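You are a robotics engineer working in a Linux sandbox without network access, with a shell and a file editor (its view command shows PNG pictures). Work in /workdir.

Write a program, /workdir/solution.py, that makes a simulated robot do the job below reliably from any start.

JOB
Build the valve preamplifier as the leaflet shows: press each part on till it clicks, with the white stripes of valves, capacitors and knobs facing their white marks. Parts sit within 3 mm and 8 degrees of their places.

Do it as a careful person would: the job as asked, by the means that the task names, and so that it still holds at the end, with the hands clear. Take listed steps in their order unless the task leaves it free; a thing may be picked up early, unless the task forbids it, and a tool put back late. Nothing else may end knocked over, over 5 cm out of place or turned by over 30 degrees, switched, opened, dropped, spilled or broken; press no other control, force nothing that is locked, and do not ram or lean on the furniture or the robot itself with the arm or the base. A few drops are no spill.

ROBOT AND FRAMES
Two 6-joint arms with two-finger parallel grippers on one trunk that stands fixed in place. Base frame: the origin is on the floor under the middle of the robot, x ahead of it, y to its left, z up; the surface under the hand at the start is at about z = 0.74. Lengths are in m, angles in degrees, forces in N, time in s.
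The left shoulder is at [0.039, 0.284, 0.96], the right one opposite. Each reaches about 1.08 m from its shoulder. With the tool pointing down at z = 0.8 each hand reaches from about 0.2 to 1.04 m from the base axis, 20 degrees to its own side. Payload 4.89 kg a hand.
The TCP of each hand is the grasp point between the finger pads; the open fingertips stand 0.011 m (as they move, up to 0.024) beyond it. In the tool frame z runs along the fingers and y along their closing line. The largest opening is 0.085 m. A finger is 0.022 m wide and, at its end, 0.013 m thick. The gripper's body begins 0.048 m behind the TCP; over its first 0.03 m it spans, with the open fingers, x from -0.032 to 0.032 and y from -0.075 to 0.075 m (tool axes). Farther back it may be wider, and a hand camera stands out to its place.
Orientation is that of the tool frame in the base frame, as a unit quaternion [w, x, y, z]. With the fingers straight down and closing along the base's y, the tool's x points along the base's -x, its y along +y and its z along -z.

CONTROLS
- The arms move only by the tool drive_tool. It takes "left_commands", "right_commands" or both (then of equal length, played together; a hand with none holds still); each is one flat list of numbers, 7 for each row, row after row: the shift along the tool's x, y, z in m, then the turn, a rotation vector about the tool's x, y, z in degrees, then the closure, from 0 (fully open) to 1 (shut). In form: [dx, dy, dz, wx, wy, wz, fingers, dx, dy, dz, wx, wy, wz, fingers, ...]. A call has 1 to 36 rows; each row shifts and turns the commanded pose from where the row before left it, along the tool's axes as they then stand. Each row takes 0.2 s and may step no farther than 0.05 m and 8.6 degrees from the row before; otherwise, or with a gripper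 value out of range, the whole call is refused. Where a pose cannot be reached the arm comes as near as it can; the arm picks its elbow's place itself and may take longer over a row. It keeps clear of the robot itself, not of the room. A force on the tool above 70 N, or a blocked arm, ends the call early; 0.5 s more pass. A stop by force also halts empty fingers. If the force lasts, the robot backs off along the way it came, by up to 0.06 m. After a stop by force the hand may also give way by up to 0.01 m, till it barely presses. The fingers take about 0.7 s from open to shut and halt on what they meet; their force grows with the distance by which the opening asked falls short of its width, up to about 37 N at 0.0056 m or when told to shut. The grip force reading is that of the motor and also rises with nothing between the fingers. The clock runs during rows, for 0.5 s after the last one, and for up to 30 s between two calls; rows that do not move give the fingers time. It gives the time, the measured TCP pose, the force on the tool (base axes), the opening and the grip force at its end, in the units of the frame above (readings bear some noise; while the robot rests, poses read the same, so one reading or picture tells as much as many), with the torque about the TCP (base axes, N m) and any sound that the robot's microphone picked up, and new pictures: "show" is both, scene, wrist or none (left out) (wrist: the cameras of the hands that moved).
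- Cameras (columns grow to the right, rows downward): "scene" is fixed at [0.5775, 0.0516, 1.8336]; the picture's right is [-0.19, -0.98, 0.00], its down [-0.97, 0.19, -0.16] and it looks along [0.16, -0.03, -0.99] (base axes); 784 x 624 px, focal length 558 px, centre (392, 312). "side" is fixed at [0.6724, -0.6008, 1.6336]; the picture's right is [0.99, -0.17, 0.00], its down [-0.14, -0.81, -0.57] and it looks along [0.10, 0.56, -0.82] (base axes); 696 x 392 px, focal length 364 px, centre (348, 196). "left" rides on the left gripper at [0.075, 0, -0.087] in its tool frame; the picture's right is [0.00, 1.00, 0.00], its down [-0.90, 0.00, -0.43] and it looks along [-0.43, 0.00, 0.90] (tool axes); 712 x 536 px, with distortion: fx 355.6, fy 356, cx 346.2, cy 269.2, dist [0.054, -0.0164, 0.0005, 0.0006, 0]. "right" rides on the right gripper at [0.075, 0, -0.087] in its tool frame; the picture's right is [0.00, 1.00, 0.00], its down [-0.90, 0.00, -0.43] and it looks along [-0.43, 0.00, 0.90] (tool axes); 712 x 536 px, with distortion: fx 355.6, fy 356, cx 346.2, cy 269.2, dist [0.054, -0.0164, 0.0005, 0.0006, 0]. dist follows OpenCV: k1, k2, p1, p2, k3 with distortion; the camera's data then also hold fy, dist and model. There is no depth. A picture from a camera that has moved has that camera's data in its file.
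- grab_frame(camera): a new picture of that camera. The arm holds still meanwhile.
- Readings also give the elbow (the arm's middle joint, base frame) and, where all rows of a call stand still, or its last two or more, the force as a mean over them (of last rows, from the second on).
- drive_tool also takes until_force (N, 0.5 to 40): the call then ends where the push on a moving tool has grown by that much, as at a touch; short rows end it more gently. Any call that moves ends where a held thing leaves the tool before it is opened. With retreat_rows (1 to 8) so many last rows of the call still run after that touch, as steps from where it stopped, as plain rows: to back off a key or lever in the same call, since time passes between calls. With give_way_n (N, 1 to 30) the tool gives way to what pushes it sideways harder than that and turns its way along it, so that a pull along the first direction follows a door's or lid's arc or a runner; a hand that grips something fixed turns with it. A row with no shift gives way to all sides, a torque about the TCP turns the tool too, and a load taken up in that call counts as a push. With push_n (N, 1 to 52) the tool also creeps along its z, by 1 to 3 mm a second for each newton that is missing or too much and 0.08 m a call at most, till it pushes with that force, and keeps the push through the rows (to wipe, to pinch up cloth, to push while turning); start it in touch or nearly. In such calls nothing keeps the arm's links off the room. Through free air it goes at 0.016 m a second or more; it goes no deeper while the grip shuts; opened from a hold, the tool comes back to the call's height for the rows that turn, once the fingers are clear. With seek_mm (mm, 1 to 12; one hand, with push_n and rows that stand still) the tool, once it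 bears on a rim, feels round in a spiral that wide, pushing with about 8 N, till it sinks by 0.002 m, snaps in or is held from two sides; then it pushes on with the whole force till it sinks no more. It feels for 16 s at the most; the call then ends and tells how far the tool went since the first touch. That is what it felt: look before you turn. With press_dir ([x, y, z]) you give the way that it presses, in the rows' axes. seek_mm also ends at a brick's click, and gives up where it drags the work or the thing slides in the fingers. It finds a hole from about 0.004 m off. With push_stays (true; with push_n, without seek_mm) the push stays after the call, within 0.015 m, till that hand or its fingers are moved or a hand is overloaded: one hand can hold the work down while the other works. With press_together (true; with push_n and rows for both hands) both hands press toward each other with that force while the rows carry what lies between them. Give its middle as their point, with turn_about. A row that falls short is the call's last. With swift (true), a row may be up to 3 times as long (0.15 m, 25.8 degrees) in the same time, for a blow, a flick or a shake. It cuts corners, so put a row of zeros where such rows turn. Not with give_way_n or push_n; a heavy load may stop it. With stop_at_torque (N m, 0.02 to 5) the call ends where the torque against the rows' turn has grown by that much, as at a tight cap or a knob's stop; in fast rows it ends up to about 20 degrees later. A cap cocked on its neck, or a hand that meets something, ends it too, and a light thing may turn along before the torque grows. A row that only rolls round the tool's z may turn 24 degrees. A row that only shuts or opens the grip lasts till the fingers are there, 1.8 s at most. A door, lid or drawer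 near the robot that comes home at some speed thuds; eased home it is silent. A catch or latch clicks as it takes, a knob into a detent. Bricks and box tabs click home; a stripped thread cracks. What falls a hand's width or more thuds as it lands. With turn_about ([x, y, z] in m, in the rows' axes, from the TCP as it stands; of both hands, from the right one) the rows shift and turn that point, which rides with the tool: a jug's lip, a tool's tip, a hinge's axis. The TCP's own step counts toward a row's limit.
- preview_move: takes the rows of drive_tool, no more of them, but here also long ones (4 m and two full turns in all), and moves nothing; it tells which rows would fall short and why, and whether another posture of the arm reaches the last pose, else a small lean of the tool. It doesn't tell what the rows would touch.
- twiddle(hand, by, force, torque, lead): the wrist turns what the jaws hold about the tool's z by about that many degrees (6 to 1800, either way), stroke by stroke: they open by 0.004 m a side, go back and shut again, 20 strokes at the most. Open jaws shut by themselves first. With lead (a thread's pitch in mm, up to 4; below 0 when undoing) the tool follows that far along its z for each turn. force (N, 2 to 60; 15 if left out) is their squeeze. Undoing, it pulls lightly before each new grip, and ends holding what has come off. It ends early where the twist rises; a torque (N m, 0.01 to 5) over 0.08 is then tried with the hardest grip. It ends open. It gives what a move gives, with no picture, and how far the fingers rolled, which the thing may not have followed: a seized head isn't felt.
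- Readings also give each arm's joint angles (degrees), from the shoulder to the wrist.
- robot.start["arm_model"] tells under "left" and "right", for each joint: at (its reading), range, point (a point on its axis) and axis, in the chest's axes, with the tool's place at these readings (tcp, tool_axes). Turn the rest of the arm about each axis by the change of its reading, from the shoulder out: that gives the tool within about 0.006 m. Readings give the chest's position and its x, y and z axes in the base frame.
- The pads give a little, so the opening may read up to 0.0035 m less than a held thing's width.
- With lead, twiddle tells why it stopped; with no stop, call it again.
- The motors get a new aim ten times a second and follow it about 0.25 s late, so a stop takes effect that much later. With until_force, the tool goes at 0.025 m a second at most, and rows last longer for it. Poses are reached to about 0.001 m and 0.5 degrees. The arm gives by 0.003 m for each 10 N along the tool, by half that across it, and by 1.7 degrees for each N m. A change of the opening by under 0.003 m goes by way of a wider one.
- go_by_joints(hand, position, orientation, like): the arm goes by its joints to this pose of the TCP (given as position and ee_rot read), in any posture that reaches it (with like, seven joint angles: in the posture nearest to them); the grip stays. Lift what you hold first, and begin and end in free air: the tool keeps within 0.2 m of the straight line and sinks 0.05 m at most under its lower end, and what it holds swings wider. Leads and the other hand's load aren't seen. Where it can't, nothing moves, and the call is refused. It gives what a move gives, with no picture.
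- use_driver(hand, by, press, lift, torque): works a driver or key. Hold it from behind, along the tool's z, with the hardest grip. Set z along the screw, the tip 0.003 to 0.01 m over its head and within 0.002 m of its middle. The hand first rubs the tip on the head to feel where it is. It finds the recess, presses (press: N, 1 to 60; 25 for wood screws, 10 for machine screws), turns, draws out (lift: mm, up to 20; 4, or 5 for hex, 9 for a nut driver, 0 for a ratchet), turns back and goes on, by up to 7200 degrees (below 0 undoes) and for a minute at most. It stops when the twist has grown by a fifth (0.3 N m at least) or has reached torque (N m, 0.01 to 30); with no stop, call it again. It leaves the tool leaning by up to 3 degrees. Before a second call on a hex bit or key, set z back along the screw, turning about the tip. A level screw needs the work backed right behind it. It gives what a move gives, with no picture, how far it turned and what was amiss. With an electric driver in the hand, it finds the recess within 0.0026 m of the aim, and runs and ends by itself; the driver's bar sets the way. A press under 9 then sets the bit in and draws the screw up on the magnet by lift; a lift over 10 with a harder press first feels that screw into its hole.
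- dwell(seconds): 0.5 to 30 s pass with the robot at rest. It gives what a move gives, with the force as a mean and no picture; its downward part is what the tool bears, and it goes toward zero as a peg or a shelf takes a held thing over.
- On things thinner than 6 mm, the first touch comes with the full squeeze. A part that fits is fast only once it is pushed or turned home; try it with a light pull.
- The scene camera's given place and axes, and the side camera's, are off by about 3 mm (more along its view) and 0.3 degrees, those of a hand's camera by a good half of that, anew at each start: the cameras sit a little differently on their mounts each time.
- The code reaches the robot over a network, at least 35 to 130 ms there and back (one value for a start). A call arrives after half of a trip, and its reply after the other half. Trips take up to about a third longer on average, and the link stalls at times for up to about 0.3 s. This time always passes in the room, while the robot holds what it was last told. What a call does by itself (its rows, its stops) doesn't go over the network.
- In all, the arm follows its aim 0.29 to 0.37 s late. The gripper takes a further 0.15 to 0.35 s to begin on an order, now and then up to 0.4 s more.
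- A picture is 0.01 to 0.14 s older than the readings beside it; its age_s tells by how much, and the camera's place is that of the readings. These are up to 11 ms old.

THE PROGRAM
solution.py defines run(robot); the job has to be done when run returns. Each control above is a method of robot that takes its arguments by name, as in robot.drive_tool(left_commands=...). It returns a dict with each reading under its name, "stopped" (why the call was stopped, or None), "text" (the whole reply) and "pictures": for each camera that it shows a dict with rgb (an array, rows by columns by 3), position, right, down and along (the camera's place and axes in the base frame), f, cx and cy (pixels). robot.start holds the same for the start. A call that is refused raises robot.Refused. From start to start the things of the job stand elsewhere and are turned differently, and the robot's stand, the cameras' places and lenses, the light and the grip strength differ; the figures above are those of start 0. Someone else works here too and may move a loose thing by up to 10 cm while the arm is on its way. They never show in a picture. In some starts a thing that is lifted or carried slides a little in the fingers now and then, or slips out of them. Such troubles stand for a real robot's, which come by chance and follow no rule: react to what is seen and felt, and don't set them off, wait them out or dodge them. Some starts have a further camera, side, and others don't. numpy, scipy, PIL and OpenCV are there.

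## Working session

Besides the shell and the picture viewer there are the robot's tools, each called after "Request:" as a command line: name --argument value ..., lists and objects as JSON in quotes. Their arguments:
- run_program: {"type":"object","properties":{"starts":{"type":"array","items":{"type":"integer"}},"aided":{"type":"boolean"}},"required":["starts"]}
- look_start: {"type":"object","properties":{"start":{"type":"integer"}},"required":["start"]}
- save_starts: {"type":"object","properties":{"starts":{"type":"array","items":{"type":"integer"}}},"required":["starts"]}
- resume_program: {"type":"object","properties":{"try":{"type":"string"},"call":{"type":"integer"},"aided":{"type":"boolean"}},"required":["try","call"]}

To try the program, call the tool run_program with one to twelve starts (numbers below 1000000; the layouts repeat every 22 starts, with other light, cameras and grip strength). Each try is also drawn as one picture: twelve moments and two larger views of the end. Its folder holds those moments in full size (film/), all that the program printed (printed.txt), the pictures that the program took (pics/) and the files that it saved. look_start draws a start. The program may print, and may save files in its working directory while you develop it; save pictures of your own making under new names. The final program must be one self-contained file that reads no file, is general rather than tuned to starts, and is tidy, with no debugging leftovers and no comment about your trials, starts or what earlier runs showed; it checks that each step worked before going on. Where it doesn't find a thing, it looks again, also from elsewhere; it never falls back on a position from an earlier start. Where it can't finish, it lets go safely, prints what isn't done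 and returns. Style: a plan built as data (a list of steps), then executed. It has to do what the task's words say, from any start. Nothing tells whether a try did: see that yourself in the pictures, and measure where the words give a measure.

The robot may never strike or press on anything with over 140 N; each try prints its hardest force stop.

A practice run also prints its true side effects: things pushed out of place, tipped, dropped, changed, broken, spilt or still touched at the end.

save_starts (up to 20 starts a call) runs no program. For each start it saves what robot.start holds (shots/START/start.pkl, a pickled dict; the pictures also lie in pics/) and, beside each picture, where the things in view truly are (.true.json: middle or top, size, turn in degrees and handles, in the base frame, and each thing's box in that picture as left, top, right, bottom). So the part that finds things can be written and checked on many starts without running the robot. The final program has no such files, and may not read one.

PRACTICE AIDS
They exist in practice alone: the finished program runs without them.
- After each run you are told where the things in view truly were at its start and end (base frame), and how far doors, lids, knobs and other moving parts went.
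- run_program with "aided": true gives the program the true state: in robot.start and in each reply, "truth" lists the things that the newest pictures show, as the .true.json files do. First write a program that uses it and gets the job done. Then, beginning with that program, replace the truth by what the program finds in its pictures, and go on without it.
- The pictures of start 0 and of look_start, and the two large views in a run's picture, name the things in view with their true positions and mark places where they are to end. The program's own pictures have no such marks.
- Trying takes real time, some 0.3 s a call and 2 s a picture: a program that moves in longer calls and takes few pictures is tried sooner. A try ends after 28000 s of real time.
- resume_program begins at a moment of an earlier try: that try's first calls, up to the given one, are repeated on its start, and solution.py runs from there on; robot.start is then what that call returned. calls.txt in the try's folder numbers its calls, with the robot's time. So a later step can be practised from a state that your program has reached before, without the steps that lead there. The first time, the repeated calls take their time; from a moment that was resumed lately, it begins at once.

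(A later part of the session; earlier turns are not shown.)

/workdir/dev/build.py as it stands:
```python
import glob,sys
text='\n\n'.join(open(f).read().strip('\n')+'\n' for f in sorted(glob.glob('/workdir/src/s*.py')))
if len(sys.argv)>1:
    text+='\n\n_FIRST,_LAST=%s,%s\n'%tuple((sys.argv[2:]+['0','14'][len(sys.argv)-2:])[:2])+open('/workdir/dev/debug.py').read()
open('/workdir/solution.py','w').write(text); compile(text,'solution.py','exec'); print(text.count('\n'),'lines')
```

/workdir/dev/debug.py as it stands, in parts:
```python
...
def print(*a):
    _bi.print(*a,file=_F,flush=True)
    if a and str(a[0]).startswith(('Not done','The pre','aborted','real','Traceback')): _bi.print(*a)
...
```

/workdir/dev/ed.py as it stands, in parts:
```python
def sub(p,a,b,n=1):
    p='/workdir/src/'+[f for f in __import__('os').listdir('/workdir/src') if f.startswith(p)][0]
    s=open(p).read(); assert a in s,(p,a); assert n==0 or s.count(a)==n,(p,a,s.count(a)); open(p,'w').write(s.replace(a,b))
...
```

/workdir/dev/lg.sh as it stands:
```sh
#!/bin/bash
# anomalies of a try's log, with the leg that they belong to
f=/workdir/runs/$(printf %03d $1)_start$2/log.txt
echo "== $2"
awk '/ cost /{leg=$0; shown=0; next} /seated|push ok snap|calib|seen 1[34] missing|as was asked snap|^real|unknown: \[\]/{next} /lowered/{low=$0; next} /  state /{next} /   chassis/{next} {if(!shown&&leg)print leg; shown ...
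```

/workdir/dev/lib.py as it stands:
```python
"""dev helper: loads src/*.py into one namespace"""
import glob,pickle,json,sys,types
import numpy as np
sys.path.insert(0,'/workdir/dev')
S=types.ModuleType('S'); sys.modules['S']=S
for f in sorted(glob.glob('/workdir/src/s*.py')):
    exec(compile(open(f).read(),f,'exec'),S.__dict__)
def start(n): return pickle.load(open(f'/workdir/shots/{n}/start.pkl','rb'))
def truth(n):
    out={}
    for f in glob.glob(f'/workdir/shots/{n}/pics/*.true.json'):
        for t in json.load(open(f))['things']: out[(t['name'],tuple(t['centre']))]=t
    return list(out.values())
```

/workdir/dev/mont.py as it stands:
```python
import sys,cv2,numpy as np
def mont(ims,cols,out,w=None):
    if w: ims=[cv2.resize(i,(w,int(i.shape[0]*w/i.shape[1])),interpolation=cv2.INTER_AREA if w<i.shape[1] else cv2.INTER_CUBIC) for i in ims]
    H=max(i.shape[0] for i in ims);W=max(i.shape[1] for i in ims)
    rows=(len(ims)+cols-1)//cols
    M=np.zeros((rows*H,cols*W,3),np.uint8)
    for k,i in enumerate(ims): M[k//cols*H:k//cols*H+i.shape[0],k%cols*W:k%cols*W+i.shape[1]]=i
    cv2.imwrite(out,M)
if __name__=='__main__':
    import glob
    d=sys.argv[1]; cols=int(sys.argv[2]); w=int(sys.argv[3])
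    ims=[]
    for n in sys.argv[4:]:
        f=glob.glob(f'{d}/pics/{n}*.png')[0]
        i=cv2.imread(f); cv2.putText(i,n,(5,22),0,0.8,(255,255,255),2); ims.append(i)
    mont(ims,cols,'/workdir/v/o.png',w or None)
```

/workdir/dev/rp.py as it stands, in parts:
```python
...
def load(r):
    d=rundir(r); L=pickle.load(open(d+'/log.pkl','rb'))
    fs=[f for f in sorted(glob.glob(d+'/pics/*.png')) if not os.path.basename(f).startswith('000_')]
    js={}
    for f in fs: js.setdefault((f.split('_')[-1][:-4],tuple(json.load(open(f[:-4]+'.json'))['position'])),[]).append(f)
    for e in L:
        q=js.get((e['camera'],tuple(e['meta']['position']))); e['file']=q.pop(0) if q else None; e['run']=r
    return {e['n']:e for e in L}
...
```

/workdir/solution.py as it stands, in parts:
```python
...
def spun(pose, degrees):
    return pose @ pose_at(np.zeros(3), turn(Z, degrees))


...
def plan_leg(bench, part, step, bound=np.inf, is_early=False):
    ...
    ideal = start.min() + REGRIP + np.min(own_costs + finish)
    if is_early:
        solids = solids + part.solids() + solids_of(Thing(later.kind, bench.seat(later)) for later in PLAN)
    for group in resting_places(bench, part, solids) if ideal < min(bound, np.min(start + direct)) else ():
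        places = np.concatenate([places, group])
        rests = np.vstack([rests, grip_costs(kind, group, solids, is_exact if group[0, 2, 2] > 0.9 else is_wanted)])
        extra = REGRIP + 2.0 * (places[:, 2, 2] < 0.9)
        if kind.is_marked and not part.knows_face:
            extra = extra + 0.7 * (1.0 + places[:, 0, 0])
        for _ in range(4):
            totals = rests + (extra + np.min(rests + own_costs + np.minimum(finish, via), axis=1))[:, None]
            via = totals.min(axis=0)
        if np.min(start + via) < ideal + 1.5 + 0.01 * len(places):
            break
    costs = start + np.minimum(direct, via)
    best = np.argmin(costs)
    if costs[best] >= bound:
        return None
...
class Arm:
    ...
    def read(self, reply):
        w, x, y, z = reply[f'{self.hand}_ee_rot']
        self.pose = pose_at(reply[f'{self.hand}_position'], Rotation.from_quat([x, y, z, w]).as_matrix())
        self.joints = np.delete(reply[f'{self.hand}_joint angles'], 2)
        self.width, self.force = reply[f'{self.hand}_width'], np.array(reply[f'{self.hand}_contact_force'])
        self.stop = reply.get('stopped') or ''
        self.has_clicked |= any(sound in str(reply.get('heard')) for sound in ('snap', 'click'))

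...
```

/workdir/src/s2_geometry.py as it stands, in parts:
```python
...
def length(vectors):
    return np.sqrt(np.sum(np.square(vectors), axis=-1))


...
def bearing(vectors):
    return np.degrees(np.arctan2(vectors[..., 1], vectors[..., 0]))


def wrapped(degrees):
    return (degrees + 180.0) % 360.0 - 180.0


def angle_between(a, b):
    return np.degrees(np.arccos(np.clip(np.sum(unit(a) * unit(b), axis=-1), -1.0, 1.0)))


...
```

```bash
cd /workdir; sed -n 288,330p src/s8_builder.py; grep -n "cost\|Setback" runs/015_start139/log.txt | head -50 | cut -c1-140
```

```text
    def coax(self, arm, seat):
        """Presses harder on a part that is halfway in, and gives it slack to right itself."""
        grip = arm.leg.grip
        for attempt in range(3):
            if arm.has_clicked or not arm.is_closed_on(grip) or (arm.pose @ arm.load)[2, 3] < seat[2, 3] - 0.005:
                break
            if attempt:
                arm.set_opening(grip.width + 0.005)
                arm.set_opening(0.0)
            arm.push_home(26.0 + 7.0 * attempt)

    def finish(self, arm, step):
        """Lets go of a part that is fast on its seat."""
        if not arm.has_clicked and (arm.pose @ arm.load)[2, 3] > self.bench.seat(step)[2, 3] + 0.005:
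            self.jammed.append(step)
        elif step.kind in KNOBS:
            self.line_up(arm, step)
        self.bench.done.append(step)
        self.release(arm)

    def line_up(self, arm, step):
        """Turns a seated knob till its pointer faces its mark."""
        seat = self.bench.seat(step)
        for _ in range(3):
            angle = turn_in_hand(arm.look(), step.kind, seat)
            tool = twisted(arm.pose, np.r_[np.zeros(5), -np.radians(angle)], seat[:3, 3])
            if not 3.5 < abs(angle) < 30.0 or not is_accessible(arm.hand, tool, arm.leg.grip, self.bench.solids()):
                break
            arm.glide(tool, stop_at_torque=0.6)

    def leave(self, arm, goal):
        """Leaves the held part where it has come to rest."""
        part = arm.leg.part
        part.pose = shifted(goal, ((arm.pose @ arm.load)[:3, 3] - goal[:3, 3]) * [1.0, 1.0, 0.0])
        part.looks, part.blank_sides, part.spread = [], [], 0.002 ** 2 * np.eye(2)
        if arm.leg.grip.is_awkward:
            part.forget()
        self.bench.loose.append(part)
        self.release(arm)

    def release(self, arm):
        arm.set_opening(arm.leg.grip.opening)
5: 61   181 valve V2: valve[0.998, 0.086, 0.786] left tilt 30 h 49 w 30 seat cost 1.8
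9: 77   230 valve V1: valve[0.653, 0.018, 0.786] right tilt 30 h 29 w 30 to [0.743, -0.335, 0.751] cost 3.8
11:100   288 valve V1: valve[0.743, -0.334, 0.786] right tilt 30 h 29 w 30 to [0.753, -0.335, 0.751] cost 3.8
13:122   341 valve V1: valve[0.753, -0.335, 0.786] right tilt 30 h 29 w 30 to [0.753, -0.335, 0.751] cost 3.8
15:143   391 valve V1: valve[0.753, -0.335, 0.786] right tilt 30 h 29 w 30 to [0.753, -0.335, 0.751] cost 3.8
17:163   441 valve V1: valve[0.752, -0.335, 0.786] right tilt 30 h 29 w 30 to [0.753, -0.335, 0.751] cost 3.8
19:184   493 valve V1: valve[0.753, -0.335, 0.786] right tilt 30 h 29 w 30 to [0.743, -0.335, 0.751] cost 3.8
21:205   545 valve V1: valve[0.743, -0.335, 0.786] right tilt 30 h 29 w 30 to [0.743, -0.335, 0.751] cost 3.8
23:227   598 valve V1: valve[0.743, -0.335, 0.786] right tilt 30 h 29 w 30 to [0.743, -0.335, 0.751] cost 3.8
25:250   652 valve V1: valve[0.743, -0.335, 0.786] right tilt 30 h 29 w 30 to [0.743, -0.335, 0.751] cost 3.8
27:271   704 valve V1: valve[0.743, -0.335, 0.786] right tilt 30 h 29 w 30 to [0.743, -0.335, 0.751] cost 3.8
29:292   756 valve V1: valve[0.743, -0.335, 0.786] right tilt 30 h 29 w 30 to [0.743, -0.335, 0.751] cost 3.8
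31:313   807 valve V1: valve[0.742, -0.335, 0.786] right tilt 30 h 29 w 30 to [0.743, -0.335, 0.751] cost 3.8
33:332   856 valve V1: valve[0.742, -0.335, 0.786] right tilt 30 h 29 w 30 to [0.743, -0.335, 0.751] cost 3.8
35:355   911 valve V1: valve[0.743, -0.335, 0.786] right tilt 30 h 29 w 30 to [0.743, -0.335, 0.751] cost 3.8
37:375   961 valve V1: valve[0.743, -0.335, 0.786] right tilt 30 h 29 w 30 to [0.753, -0.335, 0.751] cost 3.8
39:396  1012 valve V1: valve[0.753, -0.335, 0.786] right tilt 30 h 29 w 30 to [0.753, -0.335, 0.751] cost 3.8
41:Setback: valve V1 takes too many moves
43:414  1052 valve V1: valve[0.751, -0.335, 0.786] right tilt 30 h 49 w 30 seat cost 0.6
47:431  1094 valve V3: valve[0.999, 0.032, 0.786] right tilt 45 h 48 w 30 to [0.743, -0.335, 0.751] cost 4.7
49:455  1153 valve V3: valve[0.741, -0.335, 0.786] right tilt 30 h 29 w 30 to [0.753, -0.335, 0.751] cost 3.8
51:472  1195 valve V3: valve[0.753, -0.334, 0.786] right tilt 15 h 50 w 30 seat cost 0.4
56:486  1232 shield V2: shield[0.734, -0.442, 0.774] right tilt 15 h 62 w 44 seat cost 0.2
60:499  1262 shield V1: shield[0.906, -0.32, 0.774] right tilt 15 h 62 w 44 seat cost 0.2
61:Setback: the fingers did not close on the shield
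64:511  1293 shield V1: shield[0.836, -0.29, 0.774] right tilt 15 h 62 w 44 seat cost 0.2
68:525  1327 shield V3: shield[0.927, -0.236, 0.774] right tilt 15 h 62 w 44 seat cost 0.2
72:538  1356 transformer INPUT: green transformer[0.98, -0.058, 0.78] left tilt 45 h 42 w 37 seat cost 2.1
76:553  1396 transformer OUTPUT: yellow transformer[0.668, 0.34, 0.78] right tilt 30 h 44 w 37 seat cost 0.4
81:569  1439 left capacitor: capacitor[0.64, 0.294, 0.753]L left tilt 60 h 34 w 26 seat cost 3.0
85:582  1482 right capacitor: capacitor[0.835, 0.346, 0.753]L left tilt 60 h 34 w 26 to [0.704, 0.256, 0.756] cost 6.1
87:596  1512 right capacitor: capacitor[0.703, 0.256, 0.777] left tilt 15 h 34 w 26 seat cost 0.2
92:609  1543 knob BASS: red knob[0.666, -0.247, 0.75] right tilt 0 h 32 w 26 seat cost 0.4
96:627  1580 knob TREBLE: red knob[0.74, -0.234, 0.75] right tilt 0 h 32 w 26 seat cost 0.5
100:642  1611 knob GAIN: black knob[0.86, -0.238, 0.75] right tilt 0 h 32 w 34 seat cost 0.4
104:660  1645 knob LEVEL: black knob[0.662, -0.085, 0.75] right tilt 0 h 32 w 34 seat cost 0.7
```

```bash
cd /workdir; dev/dv <<'E'
from rp import *
L=pickle.load(open('/workdir/runs/015_start139/log.pkl','rb'))
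c=np.array([.753,-.335])
cnt=0
for e in L:
    ps=[p for p in e['bench']['loose'] if p['kind']=='valve' and S.length(p['pose'][:2,3]-c)<.03]
    ts=[t for t in e['truth'] if t['name']=='valve' and S.length(np.array(t['centre'][:2])-c)<.03]
    if ps and cnt<45:
        cnt+=1
        p=ps[0]; eye=np.array(e['meta']['position']); d=eye-p['pose'][:3,3]
        bl=np.array(p['blank_sides']); 
        print(e['n'],e['by'][1],e['camera'],'eye b %.0f el %.0f d %.2f'%(S.bearing(d),90-S.angle_between(d,S.Z),S.length(d)),'x %.0f'%S.bearing(p['pose'][:3,0]),'face',p['knows_face'],'looks',len(p['looks']),'nblank',len(bl),'true stripe',ts and round(S.wrapped(ts[0]['yaw']-90)))
E
```

```text
94 inspect right eye b 119 el 41 d 0.23 x 165 face False looks 1 nblank 0 true stripe -144
96 inspect right eye b 20 el 42 d 0.23 x 165 face False looks 2 nblank 67 true stripe -144
98 inspect right eye b -114 el 36 d 0.27 x 165 face False looks 3 nblank 133 true stripe -144
100 inspect right eye b -49 el 49 d 0.23 x 165 face False looks 4 nblank 203 true stripe -144
102 approach right eye b 179 el 87 d 0.24 x -179 face False looks 4 nblank 260 true stripe -144
116 inspect right eye b 121 el 42 d 0.23 x 180 face False looks 1 nblank 0 true stripe -145
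118 inspect right eye b 20 el 42 d 0.23 x -180 face False looks 2 nblank 66 true stripe -145
120 inspect right eye b -114 el 36 d 0.27 x -180 face False looks 3 nblank 132 true stripe -145
122 inspect right eye b -49 el 49 d 0.24 x -180 face False looks 4 nblank 203 true stripe -145
124 approach right eye b -180 el 87 d 0.24 x -179 face False looks 4 nblank 260 true stripe -145
137 inspect right eye b 120 el 42 d 0.23 x 180 face False looks 1 nblank 0 true stripe -146
139 inspect right eye b 20 el 42 d 0.23 x 180 face False looks 2 nblank 66 true stripe -146
141 inspect right eye b -114 el 36 d 0.27 x 180 face False looks 3 nblank 132 true stripe -146
143 inspect right eye b -49 el 49 d 0.23 x 180 face False looks 4 nblank 201 true stripe -146
145 approach right eye b -177 el 87 d 0.24 x -179 face False looks 4 nblank 259 true stripe -146
157 inspect right eye b 121 el 42 d 0.23 x 180 face False looks 1 nblank 0 true stripe -146
159 inspect right eye b 21 el 41 d 0.23 x 180 face False looks 2 nblank 66 true stripe -146
161 inspect right eye b -114 el 36 d 0.27 x 180 face False looks 3 nblank 133 true stripe -146
163 inspect right eye b -49 el 49 d 0.23 x -180 face False looks 4 nblank 203 true stripe -146
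165 approach right eye b 179 el 87 d 0.24 x -179 face False looks 4 nblank 260 true stripe -146
178 inspect right eye b 120 el 42 d 0.23 x 180 face False looks 1 nblank 0 true stripe -147
180 inspect right eye b 20 el 41 d 0.23 x -180 face False looks 2 nblank 66 true stripe -147
182 inspect right eye b -114 el 36 d 0.27 x -180 face False looks 3 nblank 132 true stripe -147
184 inspect right eye b -48 el 49 d 0.23 x -180 face False looks 4 nblank 203 true stripe -147
186 approach right eye b -176 el 86 d 0.24 x -179 face False looks 4 nblank 260 true stripe -147
199 inspect right eye b 120 el 42 d 0.23 x 180 face False looks 1 nblank 0 true stripe -147
201 inspect right eye b 20 el 41 d 0.23 x 180 face False looks 2 nblank 66 true stripe -147
203 inspect right eye b -114 el 36 d 0.27 x 180 face False looks 3 nblank 132 true stripe -147
205 inspect right eye b -49 el 49 d 0.23 x -180 face False looks 4 nblank 202 true stripe -147
207 approach right eye b 178 el 87 d 0.24 x -179 face False looks 4 nblank 259 true stripe -147
221 inspect right eye b 120 el 41 d 0.23 x 180 face False looks 1 nblank 0 true stripe -147
223 inspect right eye b 20 el 42 d 0.23 x 180 face False looks 2 nblank 67 true stripe -147
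225 inspect right eye b -114 el 36 d 0.27 x 180 face False looks 3 nblank 133 true stripe -147
227 inspect right eye b -49 el 49 d 0.23 x 180 face False looks 4 nblank 204 true stripe -147
229 approach right eye b 179 el 87 d 0.24 x -179 face False looks 4 nblank 262 true stripe -147
244 inspect right eye b 120 el 41 d 0.23 x 180 face False looks 1 nblank 0 true stripe -148
246 inspect right eye b 20 el 42 d 0.23 x 180 face False looks 2 nblank 66 true stripe -148
248 inspect right eye b -114 el 36 d 0.27 x 180 face False looks 3 nblank 132 true stripe -148
250 inspect right eye b -49 el 49 d 0.24 x 180 face False looks 4 nblank 202 true stripe -148
252 approach right eye b 178 el 87 d 0.24 x -179 face False looks 4 nblank 259 true stripe -148
265 inspect right eye b 120 el 41 d 0.23 x 180 face False looks 1 nblank 0 true stripe -148
267 inspect right eye b 20 el 41 d 0.23 x 180 face False looks 2 nblank 67 true stripe -148
269 inspect right eye b -114 el 36 d 0.27 x 180 face False looks 3 nblank 133 true stripe -148
271 inspect right eye b -49 el 49 d 0.23 x 180 face False looks 4 nblank 203 true stripe -148
273 approach right eye b -179 el 87 d 0.24 x -179 face False looks 4 nblank 261 true stripe -148
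```

```bash
cd /workdir; W=170 dev/lg.sh 15 138 70; sed -n 1,12p runs/015_start139/log.txt | cut -c1-200
```

```text
== 138
 18 62 seen -green transformer[0.939, 0.379, 0.78] +green transformer[0.992, 0.33, 0.78]
255 674 transformer INPUT: green transformer[0.996, 0.327, 0.78] left tilt 30 h 44 w 37 seat cost 0.5
159 407 lowered 37.6 err[1.0, 0.0, 24.0] yaw-158 tilt0/2
Setback: did not get down to the green transformer
268 713 transformer INPUT: green transformer[1.0, 0.325, 0.765]L left tilt 90 h 29 w 45 to [0.803, 0.346, 0.759]L cost 15.4
277 736 l the held thing left the tool F [0.0, -0.1, -0.2] w 0.0
Setback: the left arm was stopped on its way
285 765 seen +green transformer[0.921, 0.328, 0.78]L
476 1203 knob GAIN: black knob[0.681, -0.345, 0.75] right tilt 15 h 31 w 34 seat cost 0.7
486 1226 turned in hand 3.6
493 1236 turned in hand 3.3
513 1271 knob LEVEL: black knob[0.804, -0.266, 0.75] right tilt 0 h 32 w 34 seat cost 0.6
The preamplifier is built.
  3     6   seen 14 missing []
  9    29 calib right [-1.0, -2.6, -3.8, 0.8, -2.0, 2.2] [0.8017, -0.0197] -86.28
 16    54 calib left [0.1, -0.0, -0.4, -0.7, 3.4, 1.0] [0.8013, -0.0201] -86.31
 61   181 prepared; unknown: [('capacitor[0.835, 0.346, 0.753]L', True, False), ('valve[0.653, 0.018, 0.786]', True, False), ('valve[1.0, 0.032, 0.786]', True, False)]
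 61   181 valve V2: valve[0.998, 0.086, 0.786] left tilt 30 h 49 w 30 seat cost 1.8
 74   223    lowered 10.3 err[0.0, 1.0, -0.0] yaw1 tilt0/0
 75   226     l push ok snap F [0.6, 0.6, 1.1] w 0.0281  [0.0003, 0.001, -0.0108]
 75   226    seated [1.3, 0.8, 0.0]
 77   230 valve V1: valve[0.653, 0.018, 0.786] right tilt 30 h 29 w 30 to [0.743, -0.335, 0.751] cost 3.8
 90   262    lowered -0.0 err[-1.0, 0.0, 0.0] yaw-51 tilt0/0
100   288 valve V1: valve[0.743, -0.334, 0.786] right tilt 30 h 29 w 30 to [0.753, -0.335, 0.751] cost 3.8
112   315    lowered -0.2 err[0.0, 1.0, -0.0] yaw-36 tilt0/0
```

```bash
cd /workdir; awk '$1>=140 && $1<=300 || /Setback/' runs/015_start138/log.txt | cut -c1-170 | head -70; dev/dv <<'E'
from rp import *
L=pickle.load(open('/workdir/runs/015_start138/log.pkl','rb'))
for e in L:
    ps=[p for p in e['bench']['loose'] if p['kind']=='green transformer']
    ts=[t for t in e['truth'] if t['name']=='transformer' and t['centre'][0]>.9 and t['centre'][1]>.25]
    if ts and e['n']<290: print(e['n'],e['by'][1],e['camera'],ps and (ps[0]['pose'][:3,3].round(3).tolist(),round(S.bearing(ps[0]['pose'][:3,0]))),[(t['centre'],t['yaw'],t['tilt']) for t in ts])
E
```

```text
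141   364    chassis [-1.1, 2.2] -0.14 n 20
144   371    lowered 4.2 err[-1.0, 2.0, -0.0] yaw108 tilt0/0
145   374     l push ok snap F [-0.1, 0.1, 0.3] w 0.0437  [0.0007, -0.0008, -0.0008]
145   374    seated [0.2, -0.3, 0.0]
147   377 shield V3: shield[0.874, -0.401, 0.774] right tilt 15 h 62 w 44 seat cost 0.2
157   401    chassis [0.6, -2.0] 0.25 n 30
159   407    lowered 37.6 err[1.0, 0.0, 24.0] yaw-158 tilt0/2
160   412     r push ok snap F [0.0, 0.7, 0.8] w 0.0431  [-0.0002, 0.0021, -0.0163]
160   412    seated [1.1, 0.4, 21.5]
162   415 transformer INPUT: green transformer[0.994, 0.329, 0.78] left tilt 30 h 44 w 37 seat cost 0.4
169   438 transformer INPUT: green transformer[0.996, 0.328, 0.78] left tilt 30 h 44 w 37 seat cost 0.4
183   477 transformer INPUT: green transformer[0.995, 0.327, 0.78] left tilt 30 h 44 w 37 seat cost 0.4
201   527 transformer INPUT: green transformer[1.002, 0.321, 0.763]L left tilt 135 h 19 w 37 to [0.803, 0.346, 0.763]L cost 7.7
219   575 transformer INPUT: green transformer[1.003, 0.312, 0.759]L left tilt 120 h 22 w 45 to [0.778, 0.52, 0.759]L cost 12.4
237   624 transformer INPUT: green transformer[1.005, 0.314, 0.78] left tilt 30 h 44 w 37 seat cost 0.5
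255   674 transformer INPUT: green transformer[0.996, 0.327, 0.78] left tilt 30 h 44 w 37 seat cost 0.5
Setback: the fingers did not get down to the green transformer
259   689    state [('l', [0.993, 0.325, 0.81], [2.0, 66.0, 48.0, 140.0, 106.0, 30.0], 0.0463)]
268   713 transformer INPUT: green transformer[1.0, 0.325, 0.765]L left tilt 90 h 29 w 45 to [0.803, 0.346, 0.759]L cost 15.4
277   736     l   the held thing left the tool  F [0.0, -0.1, -0.2] w 0.0
Setback: the left arm was stopped on its way
277   736    state [('l', [0.871, 0.366, 0.884], [-7.0, 48.0, 61.0, 111.0, 84.0, -63.0], 0.0)]
285   765   seen +green transformer[0.921, 0.328, 0.78]L
289   776 transformer INPUT: green transformer[0.925, 0.321, 0.769]L left tilt 135 h 2 w 45 to [0.803, 0.346, 0.759]L cost 12.1
3 prepare scene [] [([0.939, 0.379, 0.774], -100.0, 0)]
5 look_down_on right ([0.938, 0.378, 0.751], 172) [([0.939, 0.379, 0.774], -100.0, 0)]
7 look_down_on right ([0.938, 0.378, 0.751], 172) [([0.939, 0.379, 0.774], -100.0, 0)]
9 look_down_on right ([0.938, 0.378, 0.751], 172) [([0.939, 0.379, 0.774], -100.0, 0)]
12 look_down_on left ([0.939, 0.379, 0.751], 172) [([0.939, 0.379, 0.774], -100.0, 0)]
14 look_down_on left ([0.939, 0.379, 0.751], 172) [([0.939, 0.379, 0.774], -100.0, 0)]
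16 look_down_on left ([0.939, 0.379, 0.751], 172) [([0.939, 0.379, 0.774], -100.0, 0)]
18 inspect left ([0.939, 0.379, 0.751], 172) [([1.005, 0.323, 0.767], -58.0, 90)]
20 inspect left ([0.992, 0.33, 0.751], 121) [([1.005, 0.323, 0.767], -58.0, 90)]
22 inspect left ([0.992, 0.33, 0.751], 121) [([1.005, 0.323, 0.767], -58.0, 90)]
24 inspect left ([0.992, 0.33, 0.751], 121) [([1.005, 0.323, 0.767], -58.0, 90)]
26 inspect left ([0.992, 0.33, 0.751], 121) [([1.005, 0.323, 0.767], -58.0, 90)]
28 inspect left ([0.992, 0.33, 0.751], 121) [([1.005, 0.323, 0.767], -58.0, 90)]
30 inspect left ([0.992, 0.33, 0.751], 121) [([1.005, 0.323, 0.767], -58.0, 90)]
33 inspect right ([0.992, 0.33, 0.751], 121) [([1.005, 0.323, 0.767], -58.0, 90)]
35 inspect right ([0.992, 0.33, 0.751], 121) [([1.005, 0.323, 0.767], -58.0, 90)]
37 inspect right ([0.992, 0.33, 0.751], 121) [([1.005, 0.323, 0.767], -58.0, 90)]
39 inspect right ([0.992, 0.33, 0.751], 121) [([1.005, 0.323, 0.767], -58.0, 90)]
41 inspect right ([0.992, 0.33, 0.751], 121) [([1.005, 0.323, 0.767], -58.0, 90)]
43 inspect right ([0.992, 0.33, 0.751], 121) [([1.005, 0.323, 0.767], -58.0, 90)]
45 inspect right ([0.992, 0.33, 0.751], 121) [([1.005, 0.323, 0.767], -58.0, 90)]
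47 inspect right ([0.992, 0.33, 0.751], 121) [([1.005, 0.323, 0.767], -58.0, 90)]
50 inspect left ([0.992, 0.33, 0.751], 121) [([1.005, 0.323, 0.767], -58.0, 90)]
52 approach left ([0.995, 0.33, 0.751], 122) [([1.005, 0.323, 0.767], -58.0, 90)]
60 deliver left ([0.995, 0.33, 0.751], 122) [([1.005, 0.323, 0.767], -58.0, 90)]
68 approach left ([0.995, 0.33, 0.751], 122) [([1.005, 0.323, 0.767], -58.0, 90)]
76 deliver left ([0.994, 0.329, 0.751], 122) [([1.005, 0.323, 0.767], -58.0, 90)]
86 approach left ([0.994, 0.329, 0.751], 122) [([1.005, 0.323, 0.767], -58.0, 90)]
93 deliver left ([0.994, 0.329, 0.751], 122) [([1.005, 0.323, 0.767], -58.0, 90)]
101 approach right ([0.994, 0.329, 0.751], 122) [([1.005, 0.323, 0.767], -58.0, 90)]
106 deliver right ([0.994, 0.329, 0.751], 122) [([1.005, 0.323, 0.767], -58.0, 90)]
115 approach right ([0.994, 0.329, 0.751], 122) [([1.005, 0.323, 0.767], -58.0, 90)]
123 deliver right ([0.994, 0.329, 0.751], 122) [([1.005, 0.323, 0.767], -58.0, 90)]
133 approach left ([0.994, 0.329, 0.751], 122) [([1.005, 0.323, 0.767], -58.0, 90)]
141 deliver left ([0.994, 0.329, 0.751], 122) [([1.005, 0.323, 0.767], -58.0, 90)]
150 approach right ([0.994, 0.329, 0.751], 122) [([1.005, 0.323, 0.767], -58.0, 90)]
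157 deliver right ([0.994, 0.329, 0.751], 122) [([1.005, 0.323, 0.767], -58.0, 90)]
165 approach left ([0.994, 0.329, 0.751], 122) [([1.005, 0.323, 0.767], -58.0, 90)]
167 inspect left ([0.988, 0.319, 0.751], 119) [([1.005, 0.323, 0.767], -58.0, 90)]
169 inspect left ([1.026, 0.344, 0.759], 41) [([1.005, 0.323, 0.767], -58.0, 90)]
171 approach left ([0.996, 0.328, 0.751], 122) [([1.005, 0.323, 0.767], -58.0, 90)]
173 inspect left ([0.989, 0.321, 0.751], 120) [([1.005, 0.323, 0.767], -58.0, 90)]
175 inspect left ([1.026, 0.344, 0.759], 40) [([1.005, 0.323, 0.767], -58.0, 90)]
177 inspect left ([0.995, 0.328, 0.751], 118) [([1.005, 0.323, 0.767], -58.0, 90)]
179 inspect left ([0.995, 0.328, 0.751], 118) [([1.005, 0.323, 0.767], -58.0, 90)]
181 inspect left ([0.978, 0.304, 0.763], 122) [([1.005, 0.323, 0.767], -58.0, 90)]
183 inspect left ([1.028, 0.334, 0.763], 122) [([1.005, 0.323, 0.767], -58.0, 90)]
185 approach left ([0.995, 0.327, 0.751], 122) [([1.005, 0.323, 0.767], -58.0, 90)]
187 inspect left ([0.989, 0.319, 0.751], 118) [([1.005, 0.323, 0.767], -58.0, 90)]
189 inspect left ([1.026, 0.344, 0.759], 40) [([1.005, 0.323, 0.767], -58.0, 90)]
191 inspect left ([0.996, 0.328, 0.751], 122) [([1.005, 0.323, 0.767], -58.0, 90)]
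193 inspect left ([0.996, 0.328, 0.751], 122) [([1.005, 0.323, 0.767], -58.0, 90)]
195 inspect left ([0.984, 0.303, 0.759], 35) [([1.005, 0.323, 0.767], -58.0, 90)]
197 inspect left ([1.029, 0.338, 0.759], 35) [([1.005, 0.323, 0.767], -58.0, 90)]
199 inspect left ([0.996, 0.328, 0.751], 122) [([1.005, 0.323, 0.767], -58.0, 90)]
201 inspect left ([0.996, 0.328, 0.751], 122) [([1.005, 0.323, 0.767], -58.0, 90)]
203 approach left ([0.977, 0.306, 0.763], 122) [([1.005, 0.323, 0.767], -58.0, 90)]
205 inspect left ([0.993, 0.323, 0.751], 120) [([1.005, 0.323, 0.767], -58.0, 90)]
207 inspect left ([1.004, 0.319, 0.751], 122) [([1.005, 0.323, 0.767], -58.0, 90)]
209 inspect left ([0.976, 0.3, 0.759], 27) [([1.005, 0.323, 0.767], -58.0, 90)]
211 inspect left ([1.028, 0.343, 0.759], 44) [([1.005, 0.323, 0.767], -58.0, 90)]
213 inspect left ([1.031, 0.33, 0.759], 32) [([1.005, 0.323, 0.767], -58.0, 90)]
215 inspect left ([1.025, 0.34, 0.767], -50) [([1.005, 0.323, 0.767], -58.0, 90)]
217 inspect left ([1.024, 0.34, 0.767], -50) [([1.005, 0.323, 0.767], -58.0, 90)]
219 inspect left ([0.999, 0.317, 0.751], 122) [([1.005, 0.323, 0.767], -58.0, 90)]
221 approach left ([0.978, 0.298, 0.759], 29) [([1.005, 0.323, 0.767], -58.0, 90)]
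223 inspect left ([1.029, 0.343, 0.759], 30) [([1.005, 0.323, 0.767], -58.0, 90)]
225 inspect left ([1.026, 0.345, 0.759], 40) [([1.005, 0.323, 0.767], -58.0, 90)]
227 inspect left ([1.006, 0.315, 0.751], 122) [([1.005, 0.323, 0.767], -58.0, 90)]
229 inspect left ([0.997, 0.309, 0.751], 43) [([1.005, 0.323, 0.767], -58.0, 90)]
231 inspect left ([1.005, 0.314, 0.751], 122) [([1.005, 0.323, 0.767], -58.0, 90)]
233 inspect left ([0.996, 0.309, 0.751], 44) [([1.005, 0.323, 0.767], -58.0, 90)]
235 inspect left ([1.005, 0.314, 0.751], 122) [([1.005, 0.323, 0.767], -58.0, 90)]
237 inspect left ([0.997, 0.31, 0.751], 44) [([1.005, 0.323, 0.767], -58.0, 90)]
239 approach left ([1.005, 0.314, 0.751], 122) [([1.005, 0.323, 0.767], -58.0, 90)]
241 inspect left ([0.989, 0.316, 0.751], 44) [([1.005, 0.323, 0.767], -58.0, 90)]
243 inspect left ([0.989, 0.317, 0.751], 42) [([1.005, 0.323, 0.767], -58.0, 90)]
245 inspect left ([0.982, 0.302, 0.759], 33) [([1.005, 0.323, 0.767], -58.0, 90)]
247 inspect left ([1.029, 0.336, 0.759], 33) [([1.005, 0.323, 0.767], -58.0, 90)]
249 inspect left ([0.996, 0.327, 0.751], 122) [([1.005, 0.323, 0.767], -58.0, 90)]
251 inspect left ([0.996, 0.327, 0.751], 122) [([1.005, 0.323, 0.767], -58.0, 90)]
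253 inspect left ([0.979, 0.304, 0.763], 125) [([1.005, 0.323, 0.767], -58.0, 90)]
255 inspect left ([1.028, 0.335, 0.763], 125) [([1.005, 0.323, 0.767], -58.0, 90)]
257 approach left ([0.996, 0.327, 0.751], 122) [([1.005, 0.323, 0.767], -58.0, 90)]
262 persist scene ([0.996, 0.327, 0.751], 122) [([1.004, 0.326, 0.766], -62.0, 90)]
264 inspect left ([0.996, 0.327, 0.751], 122) [([1.004, 0.326, 0.766], -62.0, 90)]
266 inspect left ([1.026, 0.338, 0.766], -60) [([1.004, 0.326, 0.766], -62.0, 90)]
268 inspect left ([1.025, 0.338, 0.766], -61) [([1.004, 0.326, 0.766], -62.0, 90)]
270 approach left ([1.025, 0.339, 0.766], -61) [([1.004, 0.326, 0.766], -62.0, 90)]
280 persist scene [] [([0.925, 0.319, 0.774], -51.0, 180)]
281 find scene [] [([0.925, 0.319, 0.774], -51.0, 180)]
283 look_down_on left [] [([0.925, 0.319, 0.774], -51.0, 180)]
285 look_down_on left [] [([0.925, 0.319, 0.774], -51.0, 180)]
287 inspect left ([0.921, 0.328, 0.809], 35) [([0.925, 0.319, 0.774], -51.0, 180)]
289 inspect left ([0.925, 0.321, 0.798], 39) [([0.925, 0.319, 0.774], -51.0, 180)]
```

```bash
cd /workdir; ls runs/015_start138 runs/015_start138/* | head -20; awk '$1>=280 && $1<=400 || /Setback/' runs/015_start138/log.txt | cut -c1-170 | head -30; dev/dv <<'E'
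from rp import *
import glob
# all lying transformers in the logs: height of the truth
seen=set()
for f in sorted(glob.glob('/workdir/runs/*/log.pkl')):
    try: L=pickle.load(open(f,'rb'))
    except Exception as x: continue
    for e in L:
        for t in e['truth']:
            if t['name']=='transformer' and t['tilt']>20 and t['centre'][2]<.8:
                k=(f.split('/')[-2],round(t['centre'][0],2),round(t['centre'][1],2),t['centre'][2],t['tilt'])
                if k not in seen: seen.add(k); print(k,t['yaw'],t.get('size'))
L=pickle.load(open('/workdir/runs/015_start138/log.pkl','rb'))
e=L[12]
for k in ('board','leaflet','chassis'): print(k,e['bench'][k]['pose'].round(3).tolist())
print(e['bench']['table'].round(3), e['bench']['clutter'])
for t in L[0]['truth']: print(t['name'],t['centre'],t.get('size'),t['yaw'])
E
```

```text
runs/015_start138/calls.txt
runs/015_start138/film.png
runs/015_start138/log.pkl
runs/015_start138/log.txt
runs/015_start138/printed.txt
runs/015_start138/solution.py

runs/015_start138:
calls.txt
film.png
log.pkl
log.txt
printed.txt
solution.py
Setback: the fingers did not get down to the green transformer
Setback: the left arm was stopped on its way
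285   765   seen +green transformer[0.921, 0.328, 0.78]L
289   776 transformer INPUT: green transformer[0.925, 0.321, 0.769]L left tilt 135 h 2 w 45 to [0.803, 0.346, 0.759]L cost 12.1
302   813    lowered -0.3 err[-0.0, -0.0, -1.0] yaw-76 tilt90/90
304   816 transformer INPUT: green transformer[0.802, 0.375, 0.759]L left tilt 45 h 56 w 45 to [0.803, -0.265, 0.751] cost 6.4
318   850    lowered 1.6 err[-1.0, -0.0, 1.0] yaw0 tilt0/2
320   853 transformer INPUT: green transformer[0.803, -0.265, 0.78] left tilt 45 h 42 w 37 seat cost 1.2
328   872    chassis [0.1, 2.1] -0.15 n 29
332   880    lowered 7.9 err[-0.0, 2.0, -0.0] yaw0 tilt0/0
333   884     l push ok snap F [0.5, -1.3, 1.1] w 0.0381  [0.0008, 0.0005, -0.0087]
333   884    seated [0.6, -0.6, 0.0]
335   887 transformer OUTPUT: yellow transformer[1.001, -0.133, 0.78] right tilt 60 h 54 w 45 to [0.803, -0.265, 0.751] cost 6.5
348   918    lowered 0.1 err[-0.0, 0.0, 1.0] yaw-0 tilt0/1
350   921 transformer OUTPUT: yellow transformer[0.802, -0.263, 0.78] right tilt 15 h 44 w 37 seat cost 0.3
363   948    lowered 7.7 err[-0.0, -1.0, -1.0] yaw-0 tilt0/0
364   952     r push ok snap F [0.8, 0.6, 0.6] w 0.038  [0.0, -0.0004, -0.007]
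364   952    seated [0.1, -0.7, 0.0]
366   955 left capacitor: capacitor[0.671, 0.11, 0.753]L left tilt 45 h 38 w 26 to [0.755, 0.256, 0.756] cost 6.0
380   988    lowered 1.9 err[-0.0, -1.0, 2.0] yaw-2 tilt0/2
382   991 left capacitor: capacitor[0.754, 0.255, 0.777] left tilt 0 h 35 w 26 seat cost 0.0
397  1021    lowered 11.2 err[-1.0, -0.0, 0.0] yaw0 tilt0/0
398  1025     l push ok snap F [0.9, 0.1, 0.6] w 0.0267  [0.0001, -0.0017, -0.0109]
398  1025    seated [0.9, -1.3, 0.3]
400  1028 right capacitor: capacitor[0.72, 0.029, 0.753]L right tilt 120 h 9 w 26 to [0.782, -0.49, 0.753]L cost 14.7
('010_start49', 0.66, 0.25, 0.763, 90) -118.0 [0.046, 0.038, 0.069]
('010_start56', 0.69, 0.34, 0.763, 90) -150.0 [0.046, 0.038, 0.069]
('010_start56', 0.69, 0.33, 0.763, 90) -146.0 [0.046, 0.038, 0.069]
('010_start56', 0.7, 0.33, 0.763, 90) -146.0 [0.046, 0.038, 0.069]
('012_start84', 1.0, -0.15, 0.759, 90) 91.0 [0.046, 0.038, 0.069]
('013_start101', 0.27, 0.02, 0.023, 90) -109.0 [0.046, 0.038, 0.069]
('013_start88', 0.72, 0.43, 0.763, 90) 67.0 [0.046, 0.038, 0.069]
('013_start96', 0.91, 0.33, 0.759, 90) 113.0 [0.046, 0.038, 0.069]
('015_start138', 1.0, 0.32, 0.767, 90) -58.0 [0.046, 0.038, 0.069]
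('015_start138', 1.0, 0.33, 0.766, 90) -62.0 [0.046, 0.038, 0.069]
('015_start138', 0.93, 0.32, 0.774, 180) -51.0 [0.046, 0.038, 0.069]
('015_start138', 0.8, 0.37, 0.759, 90) -180.0 [0.046, 0.038, 0.069]
('015_start143', 0.67, 0.28, 0.763, 90) 26.0 [0.046, 0.038, 0.069]
board [[1.0, 0.007, 0.0, 0.859], [-0.007, 1.0, 0.0, 0.221], [0.0, 0.0, 1.0, 0.74], [0.0, 0.0, 0.0, 1.0]]
leaflet [[-0.011, 0.5, -0.866, 1.142], [-1.0, -0.006, 0.01, 0.026], [0.0, 0.866, 0.5, 0.869], [0.0, 0.0, 0.0, 1.0]]
chassis [[0.003, 1.0, 0.0, 0.849], [-1.0, 0.003, 0.0, -0.029], [0.0, 0.0, 1.0, 0.74], [0.0, 0.0, 0.0, 1.0]]
[[1.    0.    0.    0.978]
 [0.    1.    0.    0.   ]
 [0.    0.    1.    0.74 ]
 [0.    0.    0.    1.   ]] [(array([[ 2.22044605e-16, -1.00000000e+00,  0.00000000e+00,
         8.97500038e-01],
       [ 1.00000000e+00,  2.22044605e-16,  0.00000000e+00,
         6.44999981e-01],
       [ 0.00000000e+00,  0.00000000e+00,  1.00000000e+00,
         7.75000000e-01],
       [ 0.00000000e+00,  0.00000000e+00,  0.00000000e+00,
         1.00000000e+00]]), array([0.07499999, 0.11000002, 0.035     ]))]
preamp chassis [0.85, -0.03, 0.774] [0.3, 0.18, 0.069] -90.0
valve [0.997, 0.002, 0.78] [0.03, 0.03, 0.081] -126.0
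valve shield [0.714, -0.107, 0.774] [0.044, 0.043, 0.068] 90.0
valve [0.769, 0.342, 0.78] [0.03, 0.03, 0.081] -111.0
valve shield [0.769, -0.241, 0.774] [0.044, 0.043, 0.068] -18.0
valve [0.841, 0.351, 0.78] [0.03, 0.03, 0.081] -6.0
valve shield [0.873, -0.401, 0.774] [0.044, 0.043, 0.068] -107.0
transformer [0.939, 0.379, 0.774] [0.046, 0.038, 0.069] -100.0
transformer [1.0, -0.133, 0.774] [0.046, 0.038, 0.069] 171.0
capacitor [0.677, 0.107, 0.753] [0.027, 0.027, 0.053] 83.0
capacitor [0.715, 0.029, 0.753] [0.027, 0.027, 0.053] -99.0
large knob [0.681, -0.346, 0.75] [0.034, 0.034, 0.021] 172.0
small knob [0.728, -0.006, 0.75] [0.026, 0.026, 0.021] -169.0
small knob [0.694, -0.204, 0.75] [0.026, 0.026, 0.021] 160.0
large knob [1.066, -0.277, 0.75] [0.034, 0.034, 0.021] 117.0
```

View /workdir/runs/015_start138/film.png

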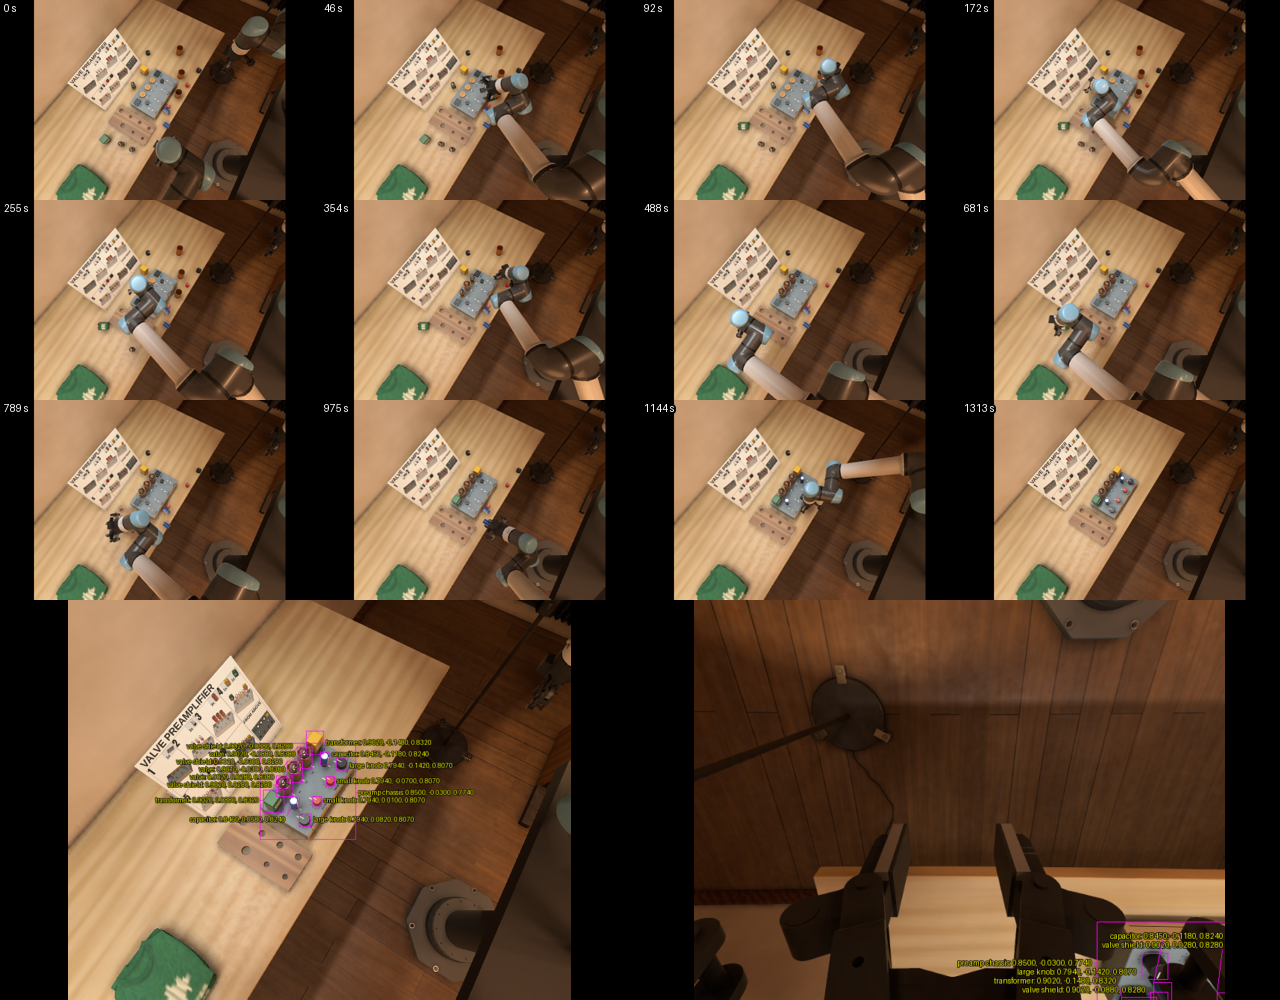

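```bash
cd /workdir; cat dev/ed.py; dev/dv <<'E'
from ed import *
sub('s6',"""            extra = extra + 0.7 * (1.0 + places[:, 0, 0])
""","""            # The unseen side is turned toward the robot, and in any case away from where it is.
            extra = extra + 0.7 * (1.0 + places[:, 0, 0]) + 3.0 * (places[:, :3, 0] @ spun(part.pose, spin)[:3, 0] > 0.55)
""")
E
python3 dev/build.py debug; python3 -c "import ast;ast.parse(open('solution.py').read())"; cp -r src /tmp/src_v14
```

```text
def sub(p,a,b,n=1):
    p='/workdir/src/'+[f for f in __import__('os').listdir('/workdir/src') if f.startswith(p)][0]
    s=open(p).read(); assert a in s,(p,a); assert n==0 or s.count(a)==n,(p,a,s.count(a)); open(p,'w').write(s.replace(a,b))
def block(p,start,end,new):
    p='/workdir/src/'+[f for f in __import__('os').listdir('/workdir/src') if f.startswith(p)][0]
    s=open(p).read(); i=s.index(start); j=s.index(end,i+1) if end else len(s); open(p,'w').write(s[:i]+new+s[j:])
2391 lines
```

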